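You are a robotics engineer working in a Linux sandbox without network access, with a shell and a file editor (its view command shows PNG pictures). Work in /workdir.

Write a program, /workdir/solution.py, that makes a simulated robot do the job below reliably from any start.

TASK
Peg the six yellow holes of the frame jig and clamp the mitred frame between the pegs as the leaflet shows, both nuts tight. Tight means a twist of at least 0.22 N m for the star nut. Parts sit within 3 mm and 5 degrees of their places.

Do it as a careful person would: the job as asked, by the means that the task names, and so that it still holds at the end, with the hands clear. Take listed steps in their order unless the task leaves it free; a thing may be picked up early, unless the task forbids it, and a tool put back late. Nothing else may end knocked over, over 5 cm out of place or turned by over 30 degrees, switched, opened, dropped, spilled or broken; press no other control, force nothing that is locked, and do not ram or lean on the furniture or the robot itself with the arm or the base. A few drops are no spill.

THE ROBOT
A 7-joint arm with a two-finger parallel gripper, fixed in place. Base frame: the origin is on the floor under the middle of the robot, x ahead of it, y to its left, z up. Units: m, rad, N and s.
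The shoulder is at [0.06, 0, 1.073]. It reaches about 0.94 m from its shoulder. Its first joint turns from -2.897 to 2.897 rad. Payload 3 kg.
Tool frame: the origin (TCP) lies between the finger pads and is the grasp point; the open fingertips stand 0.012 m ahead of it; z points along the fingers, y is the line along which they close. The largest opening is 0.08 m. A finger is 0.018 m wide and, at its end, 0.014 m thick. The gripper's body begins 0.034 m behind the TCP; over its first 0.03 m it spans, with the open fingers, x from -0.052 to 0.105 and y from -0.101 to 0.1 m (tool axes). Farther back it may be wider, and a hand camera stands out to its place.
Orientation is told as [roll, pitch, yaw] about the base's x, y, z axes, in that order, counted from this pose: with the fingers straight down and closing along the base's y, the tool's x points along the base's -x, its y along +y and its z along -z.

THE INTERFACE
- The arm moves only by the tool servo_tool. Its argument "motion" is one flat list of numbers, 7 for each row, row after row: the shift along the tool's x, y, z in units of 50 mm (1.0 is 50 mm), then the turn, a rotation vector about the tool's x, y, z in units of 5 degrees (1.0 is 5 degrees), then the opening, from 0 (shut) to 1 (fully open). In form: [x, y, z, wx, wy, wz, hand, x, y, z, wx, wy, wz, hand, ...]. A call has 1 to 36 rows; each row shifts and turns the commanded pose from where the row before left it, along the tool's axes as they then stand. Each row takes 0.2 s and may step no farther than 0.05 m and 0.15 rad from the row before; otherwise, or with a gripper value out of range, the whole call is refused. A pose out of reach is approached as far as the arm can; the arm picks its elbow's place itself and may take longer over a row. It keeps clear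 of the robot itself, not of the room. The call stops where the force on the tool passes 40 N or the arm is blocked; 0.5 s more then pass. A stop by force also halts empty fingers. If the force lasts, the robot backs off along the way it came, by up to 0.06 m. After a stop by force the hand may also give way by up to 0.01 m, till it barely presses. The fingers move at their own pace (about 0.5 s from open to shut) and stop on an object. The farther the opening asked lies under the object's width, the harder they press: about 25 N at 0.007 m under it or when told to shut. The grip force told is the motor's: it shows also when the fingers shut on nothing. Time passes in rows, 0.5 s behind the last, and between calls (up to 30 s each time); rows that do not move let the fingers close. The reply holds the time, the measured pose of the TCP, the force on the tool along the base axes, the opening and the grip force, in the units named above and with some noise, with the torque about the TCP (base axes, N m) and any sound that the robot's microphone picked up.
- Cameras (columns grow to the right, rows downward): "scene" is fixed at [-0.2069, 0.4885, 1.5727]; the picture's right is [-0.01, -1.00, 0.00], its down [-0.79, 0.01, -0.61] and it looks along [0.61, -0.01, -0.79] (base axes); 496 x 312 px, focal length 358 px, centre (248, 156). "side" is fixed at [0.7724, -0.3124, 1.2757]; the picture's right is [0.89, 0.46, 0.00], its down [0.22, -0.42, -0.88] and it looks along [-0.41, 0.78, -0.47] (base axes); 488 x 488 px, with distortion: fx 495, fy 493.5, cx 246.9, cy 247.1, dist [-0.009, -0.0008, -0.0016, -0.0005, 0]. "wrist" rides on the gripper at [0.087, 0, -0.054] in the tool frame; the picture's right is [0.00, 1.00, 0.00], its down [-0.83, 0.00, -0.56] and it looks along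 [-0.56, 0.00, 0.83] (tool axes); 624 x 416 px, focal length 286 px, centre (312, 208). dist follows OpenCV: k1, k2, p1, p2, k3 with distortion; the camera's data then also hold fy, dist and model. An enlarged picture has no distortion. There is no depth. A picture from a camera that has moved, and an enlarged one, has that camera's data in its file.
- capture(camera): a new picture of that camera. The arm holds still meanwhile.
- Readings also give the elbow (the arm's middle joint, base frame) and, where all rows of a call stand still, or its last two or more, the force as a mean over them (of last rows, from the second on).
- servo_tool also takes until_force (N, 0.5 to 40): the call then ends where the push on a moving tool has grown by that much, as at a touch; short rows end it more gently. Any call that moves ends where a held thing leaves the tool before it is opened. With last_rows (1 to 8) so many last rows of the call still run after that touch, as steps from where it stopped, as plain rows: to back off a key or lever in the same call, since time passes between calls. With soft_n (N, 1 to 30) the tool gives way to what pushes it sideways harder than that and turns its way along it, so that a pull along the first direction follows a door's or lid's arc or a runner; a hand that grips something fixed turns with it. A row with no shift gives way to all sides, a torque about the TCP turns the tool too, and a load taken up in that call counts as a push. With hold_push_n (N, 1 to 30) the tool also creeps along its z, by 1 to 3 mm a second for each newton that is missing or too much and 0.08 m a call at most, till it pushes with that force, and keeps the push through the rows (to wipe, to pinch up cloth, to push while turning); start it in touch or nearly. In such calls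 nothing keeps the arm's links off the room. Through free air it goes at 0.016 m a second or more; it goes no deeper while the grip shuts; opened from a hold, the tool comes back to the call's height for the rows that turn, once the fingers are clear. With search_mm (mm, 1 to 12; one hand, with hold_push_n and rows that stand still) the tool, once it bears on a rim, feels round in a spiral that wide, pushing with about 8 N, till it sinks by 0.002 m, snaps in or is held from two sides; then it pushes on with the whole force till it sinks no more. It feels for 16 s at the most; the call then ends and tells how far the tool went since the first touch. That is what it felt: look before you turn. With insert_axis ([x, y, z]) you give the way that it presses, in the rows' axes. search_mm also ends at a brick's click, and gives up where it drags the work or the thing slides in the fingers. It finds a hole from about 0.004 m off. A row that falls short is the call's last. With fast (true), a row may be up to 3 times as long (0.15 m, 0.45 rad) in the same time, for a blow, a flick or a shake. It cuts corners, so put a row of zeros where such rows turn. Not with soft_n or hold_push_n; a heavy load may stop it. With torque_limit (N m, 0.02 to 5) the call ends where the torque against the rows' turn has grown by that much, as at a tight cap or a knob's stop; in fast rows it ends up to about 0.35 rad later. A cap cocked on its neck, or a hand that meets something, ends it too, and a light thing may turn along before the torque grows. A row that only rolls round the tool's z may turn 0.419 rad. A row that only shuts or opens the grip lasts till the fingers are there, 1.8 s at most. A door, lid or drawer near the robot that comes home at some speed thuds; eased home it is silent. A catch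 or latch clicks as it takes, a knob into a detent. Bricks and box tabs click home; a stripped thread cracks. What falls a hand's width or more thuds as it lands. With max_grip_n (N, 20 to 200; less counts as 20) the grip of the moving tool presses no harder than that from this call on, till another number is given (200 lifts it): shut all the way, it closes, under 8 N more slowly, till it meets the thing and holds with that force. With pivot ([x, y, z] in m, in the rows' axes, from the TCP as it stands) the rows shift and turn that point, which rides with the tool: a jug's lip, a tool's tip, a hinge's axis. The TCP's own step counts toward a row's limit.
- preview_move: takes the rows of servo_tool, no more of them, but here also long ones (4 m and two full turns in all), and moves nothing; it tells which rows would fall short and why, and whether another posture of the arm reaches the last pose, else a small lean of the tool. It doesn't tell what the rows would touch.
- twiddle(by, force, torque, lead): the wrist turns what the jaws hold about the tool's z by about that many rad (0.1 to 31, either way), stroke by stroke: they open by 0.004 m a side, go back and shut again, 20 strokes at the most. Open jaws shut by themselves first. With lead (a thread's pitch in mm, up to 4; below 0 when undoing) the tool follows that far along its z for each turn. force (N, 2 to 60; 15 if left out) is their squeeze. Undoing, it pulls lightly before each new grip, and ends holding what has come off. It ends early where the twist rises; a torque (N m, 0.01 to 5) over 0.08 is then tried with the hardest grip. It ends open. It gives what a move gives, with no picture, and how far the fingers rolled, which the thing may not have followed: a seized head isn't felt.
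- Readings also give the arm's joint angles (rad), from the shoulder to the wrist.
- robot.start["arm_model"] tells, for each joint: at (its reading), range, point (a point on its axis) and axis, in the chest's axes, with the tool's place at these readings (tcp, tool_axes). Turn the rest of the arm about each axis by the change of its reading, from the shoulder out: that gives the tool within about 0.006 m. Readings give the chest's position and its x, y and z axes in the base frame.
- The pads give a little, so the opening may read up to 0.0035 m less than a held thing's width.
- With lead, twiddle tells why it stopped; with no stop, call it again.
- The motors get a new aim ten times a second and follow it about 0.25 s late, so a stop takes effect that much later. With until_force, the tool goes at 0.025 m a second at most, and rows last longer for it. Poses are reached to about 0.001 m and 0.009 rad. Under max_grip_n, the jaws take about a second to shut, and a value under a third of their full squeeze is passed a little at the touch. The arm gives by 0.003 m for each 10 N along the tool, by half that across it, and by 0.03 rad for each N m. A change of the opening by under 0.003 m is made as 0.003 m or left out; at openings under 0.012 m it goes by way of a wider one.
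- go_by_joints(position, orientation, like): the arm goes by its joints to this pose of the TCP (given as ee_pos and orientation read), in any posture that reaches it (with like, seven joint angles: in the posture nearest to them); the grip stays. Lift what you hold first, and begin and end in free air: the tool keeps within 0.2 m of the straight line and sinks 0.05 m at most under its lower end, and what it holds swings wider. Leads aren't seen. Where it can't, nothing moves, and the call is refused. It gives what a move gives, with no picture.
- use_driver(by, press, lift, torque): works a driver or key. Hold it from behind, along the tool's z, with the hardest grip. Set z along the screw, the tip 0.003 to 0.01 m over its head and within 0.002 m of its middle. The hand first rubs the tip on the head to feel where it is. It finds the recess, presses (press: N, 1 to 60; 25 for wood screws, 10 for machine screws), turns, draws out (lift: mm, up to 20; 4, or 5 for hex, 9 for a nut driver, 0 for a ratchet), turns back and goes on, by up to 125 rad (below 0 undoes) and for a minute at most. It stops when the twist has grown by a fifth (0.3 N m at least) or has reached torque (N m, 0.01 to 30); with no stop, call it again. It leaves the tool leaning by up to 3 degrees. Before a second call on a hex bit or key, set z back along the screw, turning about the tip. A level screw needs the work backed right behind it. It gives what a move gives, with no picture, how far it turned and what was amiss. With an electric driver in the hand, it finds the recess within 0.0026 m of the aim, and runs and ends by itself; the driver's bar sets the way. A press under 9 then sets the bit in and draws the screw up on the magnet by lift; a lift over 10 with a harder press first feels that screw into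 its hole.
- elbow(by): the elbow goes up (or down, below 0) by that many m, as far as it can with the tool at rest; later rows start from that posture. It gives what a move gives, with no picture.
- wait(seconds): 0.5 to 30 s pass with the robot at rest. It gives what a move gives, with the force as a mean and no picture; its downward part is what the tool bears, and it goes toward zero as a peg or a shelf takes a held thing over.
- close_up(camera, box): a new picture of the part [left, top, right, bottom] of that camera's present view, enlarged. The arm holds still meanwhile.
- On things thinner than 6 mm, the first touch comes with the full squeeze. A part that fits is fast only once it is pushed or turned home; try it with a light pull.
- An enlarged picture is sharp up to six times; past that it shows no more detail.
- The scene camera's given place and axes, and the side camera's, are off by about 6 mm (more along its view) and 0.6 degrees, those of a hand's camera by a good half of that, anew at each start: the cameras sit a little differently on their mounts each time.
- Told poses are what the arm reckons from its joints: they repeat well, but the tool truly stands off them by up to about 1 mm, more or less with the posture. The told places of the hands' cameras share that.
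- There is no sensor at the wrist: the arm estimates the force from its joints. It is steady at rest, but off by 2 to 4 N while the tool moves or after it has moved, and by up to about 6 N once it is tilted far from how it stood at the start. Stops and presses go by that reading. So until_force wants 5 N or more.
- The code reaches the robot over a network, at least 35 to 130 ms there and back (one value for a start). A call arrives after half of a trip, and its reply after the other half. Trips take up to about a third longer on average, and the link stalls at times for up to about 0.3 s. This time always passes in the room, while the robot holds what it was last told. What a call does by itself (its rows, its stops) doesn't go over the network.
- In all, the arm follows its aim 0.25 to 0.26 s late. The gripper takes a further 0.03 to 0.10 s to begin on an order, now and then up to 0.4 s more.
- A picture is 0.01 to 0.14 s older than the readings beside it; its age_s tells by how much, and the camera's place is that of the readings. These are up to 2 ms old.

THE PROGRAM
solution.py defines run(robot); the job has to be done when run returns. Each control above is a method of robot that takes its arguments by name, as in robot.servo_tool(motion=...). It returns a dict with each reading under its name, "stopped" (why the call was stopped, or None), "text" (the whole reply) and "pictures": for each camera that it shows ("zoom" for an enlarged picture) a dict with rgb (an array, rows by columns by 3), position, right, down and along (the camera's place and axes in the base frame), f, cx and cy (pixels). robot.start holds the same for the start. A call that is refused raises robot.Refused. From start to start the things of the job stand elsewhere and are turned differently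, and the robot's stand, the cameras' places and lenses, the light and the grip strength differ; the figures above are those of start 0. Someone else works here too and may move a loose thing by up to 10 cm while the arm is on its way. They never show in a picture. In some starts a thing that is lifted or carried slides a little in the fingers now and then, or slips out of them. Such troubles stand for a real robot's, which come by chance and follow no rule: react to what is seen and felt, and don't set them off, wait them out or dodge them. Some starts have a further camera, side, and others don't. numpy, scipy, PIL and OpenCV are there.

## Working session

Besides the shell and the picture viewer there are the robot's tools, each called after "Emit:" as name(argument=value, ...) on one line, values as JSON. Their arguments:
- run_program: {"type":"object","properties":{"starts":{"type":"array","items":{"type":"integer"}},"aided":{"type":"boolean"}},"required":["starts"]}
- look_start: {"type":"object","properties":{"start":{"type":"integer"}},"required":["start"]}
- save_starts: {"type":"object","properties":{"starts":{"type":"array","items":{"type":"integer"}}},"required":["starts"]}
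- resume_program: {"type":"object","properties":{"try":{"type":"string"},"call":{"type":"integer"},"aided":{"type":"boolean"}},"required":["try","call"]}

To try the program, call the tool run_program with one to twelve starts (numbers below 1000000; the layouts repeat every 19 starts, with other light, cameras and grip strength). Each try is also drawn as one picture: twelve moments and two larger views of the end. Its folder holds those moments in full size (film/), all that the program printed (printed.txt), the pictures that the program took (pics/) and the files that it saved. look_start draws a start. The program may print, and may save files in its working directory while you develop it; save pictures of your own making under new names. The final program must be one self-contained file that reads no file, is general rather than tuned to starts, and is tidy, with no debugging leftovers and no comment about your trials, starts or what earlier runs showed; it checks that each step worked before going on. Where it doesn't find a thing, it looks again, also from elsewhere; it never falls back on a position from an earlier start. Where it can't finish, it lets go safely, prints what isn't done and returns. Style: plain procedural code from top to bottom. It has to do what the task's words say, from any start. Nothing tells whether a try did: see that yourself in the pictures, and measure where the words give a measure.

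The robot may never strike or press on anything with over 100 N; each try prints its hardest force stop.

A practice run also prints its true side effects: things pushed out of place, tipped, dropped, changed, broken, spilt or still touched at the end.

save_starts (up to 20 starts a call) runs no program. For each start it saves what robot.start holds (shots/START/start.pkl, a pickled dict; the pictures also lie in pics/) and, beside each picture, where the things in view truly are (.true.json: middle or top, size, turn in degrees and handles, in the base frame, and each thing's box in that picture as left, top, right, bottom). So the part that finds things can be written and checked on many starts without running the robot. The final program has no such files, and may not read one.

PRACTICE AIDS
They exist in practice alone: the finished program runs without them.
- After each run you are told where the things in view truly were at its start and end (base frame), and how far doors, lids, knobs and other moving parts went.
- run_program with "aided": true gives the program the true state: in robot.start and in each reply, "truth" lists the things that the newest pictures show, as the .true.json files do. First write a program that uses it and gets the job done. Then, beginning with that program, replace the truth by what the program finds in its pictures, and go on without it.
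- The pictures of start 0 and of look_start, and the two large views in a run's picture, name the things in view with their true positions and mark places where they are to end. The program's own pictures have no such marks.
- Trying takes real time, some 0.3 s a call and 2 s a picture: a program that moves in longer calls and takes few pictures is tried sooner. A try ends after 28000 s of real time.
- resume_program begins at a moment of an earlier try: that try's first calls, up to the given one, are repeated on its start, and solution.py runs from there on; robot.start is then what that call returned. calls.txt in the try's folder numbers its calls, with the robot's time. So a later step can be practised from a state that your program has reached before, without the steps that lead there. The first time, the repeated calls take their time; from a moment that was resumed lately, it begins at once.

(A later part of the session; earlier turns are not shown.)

```bash
cd /workdir && cut -c1-420 runs/007_start0/printed.txt | tail -32; echo; cut -c1-260 runs/008_start0/printed.txt | tail -32; head -5 runs/007_start0/calls.txt | cut -c1-200; tail -12 runs/007_start0/calls.txt | cut -c1-200
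```

```text
in t 133.9 [0.4089, 0.5036, 0.8102]  err [-0.   0.2  0. ] [ 0.08  0.08 -0.24] F [-0.1, 0.4, 0.7] T [-0.04, 0.15, 0.05] o 0.0197 25.1 q [0.2, 0.8, 0.8, 1.9, -0.8, 0.8, -2.4] stopped in row 5: the force on the tool changed by as much a []
search t 139.7 [0.4089, 0.5056, 0.7984]  err [ -0.    2.2 -11.8] [ 2.29 -4.35 -0.53] F [-0.3, -0.4, 2.4] T [-0.06, 0.16, -0.15] o 0.0197 24.7 q [0.2, 0.8, 0.7, 2.0, -0.9, 0.7, -2.3] stopped in row 3: it sank and bears again, or is held from t ['mean force: [-0.25, 0.16, 6.36]', 'the tool went since the first touch: [-0.0001, 0.0019, -0.0118]']
over t 147.1 [0.1612, 0.6276, 0.856]  err [ -3.8  -0.4 -14. ] [ 2.33 -4.21 -0.76] F [0.2, 0.6, -0.6] T [0.0, 0.13, -0.05] o 0.0437 0.1 q [1.1, 0.6, 0.4, 1.9, -0.4, 0.7, 0.8]  []
at t 150.8 [0.1681, 0.6327, 0.7541]  err [3.1 4.7 0. ] [ 2.5  -4.1  -0.36] F [-1.1, -1.1, 0.0] T [-0.09, -0.08, 0.06] o 0.0437 0.0 q [1.1, 0.8, 0.3, 1.8, -0.5, 0.5, 0.9] stopped in row 3: the force on the tool changed by as much a []
shut t 152.3 [0.1688, 0.6318, 0.7538]  err [ 3.8  3.8 -0.3] [ 2.34 -4.12 -0.36] F [-0.5, -0.2, -0.6] T [-0.31, 0.0, 0.0] o 0.0197 25.1 q [1.1, 0.8, 0.3, 1.8, -0.5, 0.5, 0.9]  ['mean force: [-0.54, -0.49, -0.45]']
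up t 153.8 [0.1605, 0.6272, 0.8691]  err [-4.5 -0.8 -0.9] [ 2.34 -4.12 -0.36] F [1.4, 1.1, -2.4] T [-0.38, 0.2, -0.14] o 0.0197 25.3 q [1.1, 0.5, 0.4, 1.9, -0.4, 0.7, 0.8]  []
hover t 157.6 [0.5127, 0.3914, 0.8541]  err [-5.  -3.  16.1] [ 2.41 -4.39 -0.62] F [1.9, 1.0, -0.8] T [-0.15, 0.27, -0.01] o 0.0197 25.3 q [0.5, 0.5, 0.2, 2.1, -0.3, 0.5, 0.1]  []
mid t 159.2 [0.5137, 0.3921, 0.8383]  err [-4.  -2.3 16.3] [ 2.41 -4.39 -0.62] F [-0.1, 0.5, -0.2] T [-0.04, 0.13, -0.03] o 0.0197 24.9 q [0.5, 0.5, 0.2, 2.1, -0.3, 0.5, 0.1]  []
in t 161.1 [0.5161, 0.3932, 0.8137]  err [-1.6 -1.2 17.7] [ 2.33 -4.31 -0.62] F [2.9, 0.5, 2.3] T [-0.25, 0.35, 0.14] o 0.0197 25.0 q [0.5, 0.6, 0.2, 2.1, -0.3, 0.5, 0.1]  []
search t 164.2 [0.5175, 0.3923, 0.8073]  err [-0.2 -2.1 11.3] [ 2.51 -2.43 -1.88] F [1.6, 0.2, 0.5] T [-0.1, 0.34, 0.01] o 0.0197 24.8 q [0.5, 0.6, 0.2, 2.1, -0.3, 0.5, 0.1] stopped in row 3: it sank and bears again, or is held from t ['mean force: [1.96, 0.12, 5.8]', 'the tool went since the first touch: [0.0014, -0.0009, -0.0055]']
over t 170.0 [0.4965, 0.2414, 0.872]  err [-7.5 -2.6 -8. ] [ 2.86 -2.84 -1.77] F [0.3, 0.6, 0.2] T [-0.04, 0.18, -0.03] o 0.0439 0.1 q [-0.2, 0.2, 0.6, 2.4, -0.3, 0.5, -1.9]  []
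at t 173.8 [0.5016, 0.2466, 0.7546]  err [-2.4  2.6  0. ] [ 2.63 -2.44 -1.95] F [1.1, 0.0, 0.8] T [-0.15, -0.07, 0.15] o 0.0439 0.0 q [0.1, 0.6, 0.3, 2.3, -0.6, 0.3, -1.6] stopped in row 3: the force on the tool changed by as much a []
shut t 175.3 [0.5015, 0.2466, 0.7547]  err [-2.5  2.6  0.1] [ 2.57 -2.54 -1.95] F [0.9, 0.1, 0.0] T [-0.13, -0.08, 0.11] o 0.0218 25.1 q [0.1, 0.6, 0.3, 2.3, -0.6, 0.3, -1.6]  ['mean force: [1.06, 0.1, 0.18]']
up t 177.1 [0.4956, 0.241, 0.8792]  err [-8.4 -3.  -0.8] [ 2.58 -2.41 -1.95] F [0.9, 1.5, -1.5] T [-0.1, 0.12, -0.08] o 0.0218 25.0 q [-0.2, 0.2, 0.7, 2.4, -0.3, 0.5, -1.9]  []
hover t 181.6 [0.4355, 0.4785, 0.8603]  err [0.4 1.3 8.3] [ 2.63 -2.72 -1.76] F [0.6, -0.1, -2.3] T [-0.05, 0.22, -0.09] o 0.0218 24.8 q [0.6, 0.5, 0.3, 2.0, -0.3, 0.6, 0.4]  []
in t 184.0 [0.4367, 0.4792, 0.8194]  err [1.6 2.  7.4] [ 2.51 -2.59 -1.76] F [-1.1, -2.7, -1.7] T [0.07, 0.13, 0.13] o 0.0218 25.3 q [0.6, 0.6, 0.3, 2.0, -0.3, 0.5, 0.4]  []
over t 188.6 [0.5657, 0.1553, 0.8794]  err [-11.3  -5.7  -0.6] [ 2.61 -2.58 -1.55] F [1.1, -0.8, -1.3] T [0.13, 0.26, -0.06] o 0.0439 0.1 q [-0.1, 0.3, 0.3, 2.3, -0.1, 0.5, -0.8]  []
at t 192.3 [0.5717, 0.1616, 0.7543]  err [-5.3  0.6 -0.7] [ 2.53 -2.62 -1.72] F [2.0, 1.7, -0.2] T [-0.12, 0.27, 0.19] o 0.0439 0.0 q [0.1, 0.6, 0.2, 2.3, -0.3, 0.3, -0.7]  []
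shut t 193.3 [0.5717, 0.1615, 0.7547]  err [-5.3  0.5 -0.3] [ 2.53 -2.62 -1.72] F [2.1, 1.5, 0.2] T [-0.14, 0.34, 0.17] o 0.0218 24.7 q [0.1, 0.6, 0.2, 2.3, -0.3, 0.3, -0.7]  ['mean force: [2.02, 1.52, 0.04]']
up t 195.0 [0.5662, 0.1553, 0.8786]  err [-10.8  -5.7  -1.4] [ 2.42 -2.58 -1.72] F [0.5, 1.0, -0.7] T [-0.08, 0.32, 0.06] o 0.0218 25.0 q [-0.1, 0.3, 0.4, 2.3, -0.1, 0.5, -0.8]  []
hover t 197.9 [0.4904, 0.4196, 0.8599]  err [-1.2 -1.   7.9] [ 2.8  -2.71 -1.59] F [0.8, -0.9, -0.3] T [-0.15, 0.22, 0.04] o 0.0218 25.0 q [0.4, 0.5, 0.3, 2.1, -0.3, 0.6, 0.2]  []
in t 200.3 [0.4904, 0.4199, 0.8191]  err [-1.2 -0.7  7.1] [ 2.51 -2.44 -2.05] F [-4.4, -3.5, -0.7] T [-0.17, -0.02, 0.07] o 0.0218 24.5 q [0.5, 0.6, 0.3, 2.1, -0.3, 0.5, 0.2]  []
over t 204.5 [0.6289, 0.3568, 0.891]  err [-4.1 -7.2 11. ] [ 2.65 -2.56 -1.9 ] F [0.7, 0.4, -1.1] T [-0.19, 0.12, 0.17] o 0.0559 0.0 q [0.3, 0.6, 0.2, 1.8, -0.2, 0.8, 0.2]  []
at t 208.1 [0.6334, 0.3623, 0.7686]  err [ 0.4 -1.7 10.6] [ 2.62 -2.76 -1.84] F [0.4, 0.3, -0.7] T [0.08, 0.1, 0.04] o 0.0559 0.0 q [0.4, 0.8, 0.2, 1.7, -0.2, 0.6, 0.3]  []
shut t 209.6 [0.6336, 0.3621, 0.7692]  err [ 0.6 -1.9 11.2] [ 2.62 -2.76 -1.84] F [0.0, -0.5, -1.2] T [0.12, 0.15, 0.01] o 0.0325 24.8 q [0.4, 0.8, 0.2, 1.7, -0.2, 0.6, 0.3]  ['mean force: [0.02, -0.41, -1.04]']
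up t 211.3 [0.6278, 0.3565, 0.8902]  err [-5.2 -7.5 10.2] [ 2.47 -2.71 -1.84] F [1.3, 0.3, -2.2] T [-0.02, 0.3, 0.02] o 0.0325 25.0 q [0.3, 0.6, 0.2, 1.8, -0.2, 0.7, 0.2]  []
hover t 214.0 [0.4353, 0.4781, 0.8623]  err [0.2 0.9 7.3] [ 2.72 -2.63 -1.65] F [1.4, 0.1, 0.0] T [-0.15, 0.24, -0.16] o 0.0325 24.8 q [0.6, 0.5, 0.3, 2.0, -0.3, 0.6, 0.3]  []
in t 215.9 [0.4348, 0.4774, 0.8527]  err [-0.3  0.2  0. ] [ 2.72 -2.55 -1.7 ] F [0.0, 0.0, 0.9] T [0.02, 0.08, 0.14] o 0.0325 25.2 q [0.6, 0.5, 0.3, 2.0, -0.3, 0.6, 0.3] stopped in row 5: the force on the tool changed by as much a []
tw t 279.4 [0.4344, 0.477, 0.8508]  err [-0.7 -0.2 -1.9] [   4.26    2.29 -133.15] F [0.3, 0.1, -0.4] T [-0.22, 0.06, -0.14] o 0.0498 0.0 q [1.5, 0.6, -0.6, 2.0, 0.6, 0.6, 2.1]  ['mean force: [0.75, 0.32, -0.74]', 'fingers rolled: 17.977', 'strokes: 7']
tw t 339.2 [0.4343, 0.4766, 0.8481]  err [-0.8 -0.6 -4.6] [   4.48    1.72 -123.58] F [1.6, -0.7, 0.1] T [-0.2, 0.31, 0.05] o 0.0487 0.1 q [1.3, 0.5, -0.3, 2.1, 0.3, 0.6, 2.1]  ['mean force: [1.23, -0.67, -0.01]', 'fingers rolled: 15.533', 'strokes: 6']
tw t 374.1 [0.4344, 0.4769, 0.8469]  err [-0.7 -0.3 -5.8] [ 3.06 -2.87 10.03] F [1.1, -1.5, -1.3] T [0.1, 0.35, -0.05] o 0.0487 0.0 q [0.7, 0.5, 0.2, 2.1, -0.1, 0.5, 0.0] the twist at the wrist rose to the torque asked for ['mean force: [1.1, -1.5, -1.25]', 'fingers rolled: 4.538', 'strokes: 4', 'stopped: the twist at the wrist rose to the torque asked for']
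tw t 385.7 [0.4344, 0.477, 0.8469]  err [-0.7 -0.2 -5.8] [ 3.06 -2.86  6.99] F [1.1, -0.6, 0.0] T [0.08, 0.14, -0.06] o 0.0489 0.1 q [0.8, 0.5, 0.1, 2.1, -0.1, 0.5, 0.1] the twist at the wrist rose to the torque asked for ['mean force: [1.12, -0.7, -0.03]', 'fingers rolled: 0.017', 'strokes: 2', 'stopped: the twist at the wrist rose to the torque asked for']

dict_keys(['stopped', 't', 'ee_pos', 'orientation', 'contact_force', 'mean force', 'ft_torque', 'opening', 'grip_force', 'joint angles', 'elbow', 'chest position', 'chest axes', 'fingers rolled', 'strokes', 'arm_model'])
0 t 386.8 [0.4346, 0.4769, 0.8472]  err [0. 0. 0.] [ 3.23 -2.66 -0.  ] F [1.1, -0.6, 0.1] T [0.08, 0.14, -0.04] o 0.0489 0.0 q [0.8, 0.5, 0.1, 2.1, -0.1, 0.5, 0.1]  ['mean force: [1.1, -0.67, -0.01]']
shut t 387.8 [0.4345, 0.4769, 0.8471]  err [-0.1  0.  -0.1] [ 3.23 -2.66 -0.  ] F [1.1, -0.6, 0.0] T [0.05, 0.09, -0.02] o 0.0317 25.3 q [0.8, 0.5, 0.1, 2.1, -0.1, 0.5, 0.1]  ['mean force: [1.11, -0.71, 0.03]']
back t 388.6 [0.4345, 0.4768, 0.8471]  err [-0.1 -0.1 -0.1] [ 3.23 -2.65  0.34] F [0.3, -0.7, 0.4] T [0.05, 0.06, -0.11] o 0.0317 25.0 q [0.8, 0.5, 0.1, 2.1, -0.1, 0.5, 0.1]  []
back t 389.4 [0.4345, 0.4768, 0.8471]  err [-0.1 -0.1 -0.1] [ 3.24 -2.64  0.74] F [0.5, -0.4, 0.5] T [0.11, 0.26, -0.12] o 0.0317 25.4 q [0.8, 0.5, 0.2, 2.1, -0.1, 0.5, 0.1]  []
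back t 390.2 [0.4345, 0.4768, 0.8472]  err [-0.1 -0.1  0. ] [ 3.26 -2.63  1.26] F [0.6, -0.5, 0.0] T [0.07, 0.17, -0.15] o 0.0317 25.1 q [0.7, 0.5, 0.2, 2.1, -0.1, 0.5, 0.1]  []
0 [-0.002, -0.073, 0.928] [0.11, 0.17, 0.12] 0.0317 None []
1 [-0.002, -0.073, 0.911] [0.09, 0.16, 0.24] 0.0317 None []
2 [-0.002, -0.073, 0.892] [0.08, 0.18, 0.26] 0.0317 None []
3 [-0.002, -0.073, 0.879] [0.21, 0.29, 0.38] 0.0317 None []
4 [-0.002, -0.073, 0.86] [0.37, 0.21, 0.4] 0.0317 None []
5 [0.0, -0.073, 0.841] [0.28, 0.23, 0.32] 0.0317 None []
6 [0.0, -0.073, 0.829] [0.02, 0.03, 0.24] 0.0317 None []
7 [0.0, -0.075, 0.808] [0.22, 0.25, 0.21] 0.0319 None []
8 [0.005, -0.068, 0.789] [0.12, 0.15, 0.22] 0.0319 None []
9 [0.005, -0.075, 0.773] [0.01, 0.16, 0.32] 0.0319 None []
10 [0.005, -0.075, 0.754] [-0.37, 0.06, 0.46] 0.0319 None []
11 [0.007, -0.068, 0.74] [-0.25, -0.01, 0.45] 0.0321 None []
12 [0.012, -0.075, 0.719] [-0.19, 0.1, 0.28] 0.0321 None []
13 [0.01, -0.077, 0.705] [-0.26, 0.11, 0.23] 0.0321 None []
14 [0.014, -0.07, 0.684] [-0.38, 0.12, 0.29] 0.0321 None []
15 [0.012, -0.07, 0.668] [-0.04, 0.41, 0.32] 0.0323 None []
16 [0.012, -0.072, 0.651] [-0.02, 0.24, 0.0] 0.0323 None []
17 [0.016, -0.07, 0.632] [-0.18, 0.26, 0.38] 0.0323 None []
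18 [0.014, -0.071, 0.611] [-0.09, 0.24, 0.21] 0.0323 None []
19 [0.014, -0.072, 0.597] [-0.2, 0.17, 0.28] 0.0323 None []
20 [0.019, -0.07, 0.576] [-0.37, -0.07, 0.25] 0.0323 None []
21 [0.017, -0.072, 0.558] [-0.53, -0.09, 0.19] 0.0323 None []
open t 417.8 [0.4343, 0.4768, 0.8472]  err [-0.3 -0.1  0. ] [  3.53  -2.41 -20.58] F [0.4, 1.0, 0.3] T [-0.29, 0.18, -0.03] o 0.0483 0.0 q [0.8, 0.5, 0.1, 2.1, -0.1, 0.5, 0.4]  ['mean force: [0.21, 1.14, 0.15]']
tw t 441.8 [0.4362, 0.4787, 0.8497]  err [1.6 1.8 2.5] [  5.62  -0.47 -71.6 ] F [0.0, 1.1, -0.6] T [-0.14, 0.18, 0.04] o 0.0756 0.0 q [1.0, 0.5, -0.1, 2.1, 0.1, 0.5, 1.2]  ['mean force: [-1.21, 0.37, -0.62]', 'fingers rolled: 3.002', 'strokes: 3']
tw t 446.3 [0.4323, 0.4663, 0.8519]  err [ -2.3 -10.6   4.7] [  4.71  -0.85 -71.4 ] F [1.1, -0.2, -0.5] T [-0.06, 0.32, 0.04] o 0.0 5.4 q [1.0, 0.4, -0.1, 2.1, 0.1, 0.5, 1.2] the jaws are shut, and hold nothing ['mean force: [1.01, -0.22, -0.51]', 'fingers rol
tw t 448.4 [0.4323, 0.4663, 0.8519]  err [ -2.3 -10.6   4.7] [  4.77  -0.84 -71.51] F [1.0, -0.3, -0.6] T [-0.05, 0.31, 0.02] o 0.0 5.4 q [1.0, 0.4, -0.1, 2.1, 0.1, 0.5, 1.2] the jaws are shut, and hold nothing ['mean force: [1.03, -0.21, -0.52]', 'fingers rol
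1 0.1 s preview_move
2 0.2 s preview_move
3 2.4 s servo_tool
4 3.8 s servo_tool
5 4.8 s servo_tool
191 214.2 s close_up
192 215.9 s servo_tool
193 216.0 s capture
194 216.2 s close_up
195 279.4 s twiddle
196 279.5 s close_up
197 339.2 s twiddle
198 339.3 s close_up
199 374.1 s twiddle
200 374.2 s close_up
201 385.7 s twiddle
202 385.8 s close_up
```

```bash
cd /workdir && cat dev/t10.py; echo ----; cat dev/t11.py; python -c "
import pickle
d=pickle.load(open('runs/007_start0/br0e.pkl','rb'));print(d['truth'][:3] if d['truth'] else None)
d=pickle.load(open('runs/009_start0/survey.pkl','rb'));print(d['truth'][:2] if d['truth'] else None)
"; cat shots/0/pics/000_wrist.true.json | head -c 900
```

```text
exec(open('dev/lib.py').read())
d=load_survey(0);J,M=calibrate(d['views'],d['jig']);arm['mount']=M
q=pickle.load(open('runs/007_start0/tube2d.pkl','rb'));arm['pose']=tool_pose(frame(q['p'],q['R']));arm['opening']=q['opening']
v=view_of(q['pic'],True);print(q['opening'])
Y,Z=np.meshgrid(np.arange(-0.045,0.045,0.000125),np.arange(-0.04,0.02,0.000125))
im=sample((255*(v['rgb']/255)**0.7).astype(np.uint8),project(v,apply(v['tool'],np.dstack([Y*0+0.0095,Y,Z]))))
for y in range(-40,41,10): cv2.line(im,((y+45)*8,0),((y+45)*8,480),(0,255,0),1)
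for z in range(-40,21,10): cv2.line(im,(0,(z+40)*8),(720,(z+40)*8),(0,255,0),1)
ims=[im]
for n in('tube2s','tube3s'):
    ims.append(cv2.resize(pickle.load(open(f'runs/007_start0/{n}.pkl','rb'))['pic']['rgb'],(480,480)))
save('v.png',np.hstack(ims))
----
exec(open('dev/lib.py').read())
views=setup(2);find_parts(views);learn_rack();learn_clutter(views)
p=min((p for p in world['parts'] if p['kind']=='bridge'),key=lambda p:(inverse(world['jig'])@p['frame'])[0,3]);maps=height_maps(p)
top=frame([*p['frame'][:2,3],0.756],turned([0,0,heading(p['frame'])]))
for pitch in (0,0.3,0.5,0.7,-0.2):
    for yaw in (1.57,-1.57):
        t=top@frame([0,0,0.014])@tool_frame([0,0,0,0,pitch,yaw]);q=tool_pose(t);print(pitch,yaw,round(spare_reach(q),3),round(spare_roll(q),2),{k:round(v,3).item() for k,v in gaps(apply(t,hand_points(0.03)),maps).items()})
[{'name': 'locating peg', 'centre': [0.375, 0.431, 0.788], 'size': [0.025, 0.025, 0.052], 'yaw': -45.0, 'tilt': 0, 'foot_top_z': [0.762, 0.814]}, {'name': 'locating peg', 'centre': [0.446, 0.36, 0.788], 'size': [0.025, 0.025, 0.052], 'yaw': -45.0, 'tilt': 0, 'foot_top_z': [0.762, 0.814]}, {'name': 'locating peg', 'centre': [0.516, 0.36, 0.788], 'size': [0.025, 0.025, 0.052], 'yaw': -45.0, 'tilt': 0, 'foot_top_z': [0.762, 0.814]}]
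None
{"time_s": 0.0, "things": [{"name": "locating peg", "centre": [0.226, 0.488, 0.772], "size": [0.025, 0.025, 0.052], "yaw": -45.0, "tilt": 0, "foot_top_z": [0.746, 0.798]}, {"name": "locating peg", "centre": [0.26, 0.522, 0.772], "size": [0.025, 0.025, 0.052], "yaw": -45.0, "tilt": 0, "foot_top_z": [0.746, 0.798]}, {"name": "locating peg", "centre": [0.294, 0.556, 0.772], "size": [0.025, 0.025, 0.052], "yaw": -45.0, "tilt": 0, "foot_top_z": [0.746, 0.798], "box": [522, 6, 573, 39]}, {"name": "locating peg", "centre": [0.328, 0.59, 0.772], "size": [0.025, 0.025, 0.052], "yaw": -45.0, "tilt": 0, "foot_top_z": [0.746, 0.798], "box": [541, 47, 590, 78]}, {"name": "locating peg", "centre": [0.362, 0.624, 0.772], "size": [0.025, 0.025, 0.052], "yaw": -45.0, "tilt": 0, "foot_top_z": [0.746, 0.798], "box": [557, 82, 605, 112]}, {"name": "locating peg", "centre": [0.396, 0.658, 0.772], "size": [0.
```

View /workdir/runs/008_start0/film.png

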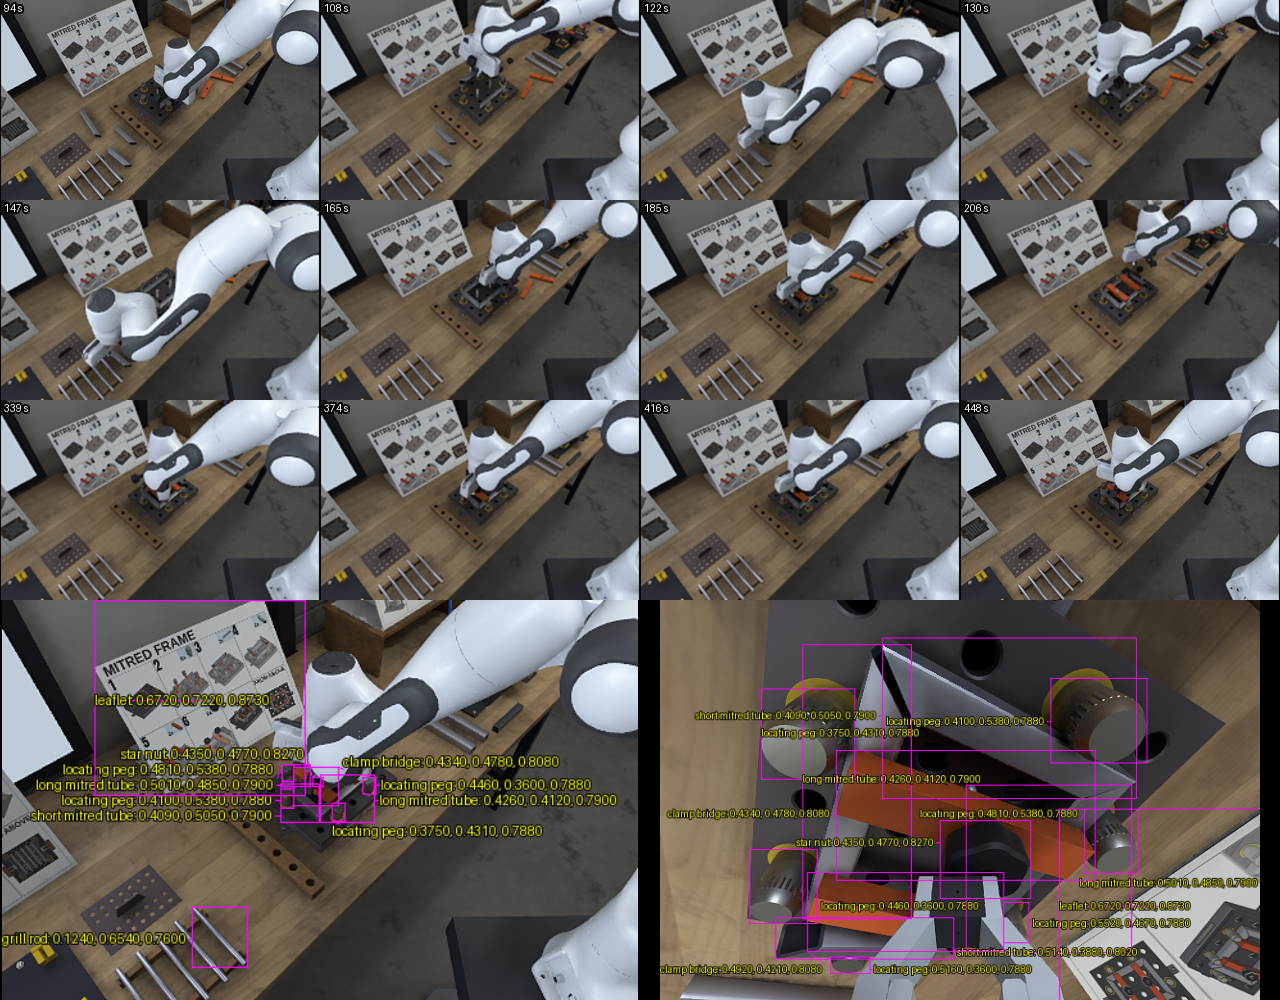

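```bash
cd /workdir && ls runs/008_start0 runs/008_start0/film; tail -8 runs/008_start0/calls.txt; tail -4 runs/008_start0/printed.txt
```

```text
runs/008_start0:
calls.txt
film
film.png
printed.txt
solution.py

runs/008_start0/film:
00_94s.png
01_108s.png
02_122s.png
03_130s.png
04_147s.png
05_165s.png
06_185s.png
07_206s.png
08_339s.png
09_374s.png
10_416s.png
11_448s.png
225 413.1 s servo_tool
226 414.3 s servo_tool
227 415.6 s servo_tool
228 416.8 s servo_tool
229 417.8 s servo_tool
230 441.8 s twiddle
231 446.3 s twiddle
232 448.4 s twiddle
open t 417.8 [0.4343, 0.4768, 0.8472]  err [-0.3 -0.1  0. ] [  3.53  -2.41 -20.58] F [0.4, 1.0, 0.3] T [-0.29, 0.18, -0.03] o 0.0483 0.0 q [0.8, 0.5, 0.1, 2.1, -0.1, 0.5, 0.4]  ['mean force: [0.21, 1.14, 0.15]']
tw t 441.8 [0.4362, 0.4787, 0.8497]  err [1.6 1.8 2.5] [  5.62  -0.47 -71.6 ] F [0.0, 1.1, -0.6] T [-0.14, 0.18, 0.04] o 0.0756 0.0 q [1.0, 0.5, -0.1, 2.1, 0.1, 0.5, 1.2]  ['mean force: [-1.21, 0.37, -0.62]', 'fingers rolled: 3.002', 'strokes: 3']
tw t 446.3 [0.4323, 0.4663, 0.8519]  err [ -2.3 -10.6   4.7] [  4.71  -0.85 -71.4 ] F [1.1, -0.2, -0.5] T [-0.06, 0.32, 0.04] o 0.0 5.4 q [1.0, 0.4, -0.1, 2.1, 0.1, 0.5, 1.2] the jaws are shut, and hold nothing ['mean force: [1.01, -0.22, -0.51]', 'fingers rolled: 0.0', 'strokes: 0', 'stopped: the jaws are shut, and hold nothing']
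tw t 448.4 [0.4323, 0.4663, 0.8519]  err [ -2.3 -10.6   4.7] [  4.77  -0.84 -71.51] F [1.0, -0.3, -0.6] T [-0.05, 0.31, 0.02] o 0.0 5.4 q [1.0, 0.4, -0.1, 2.1, 0.1, 0.5, 1.2] the jaws are shut, and hold nothing ['mean force: [1.03, -0.21, -0.52]', 'fingers rolled: 0.0', 'strokes: 0', 'stopped: the jaws are shut, and hold nothing']
```

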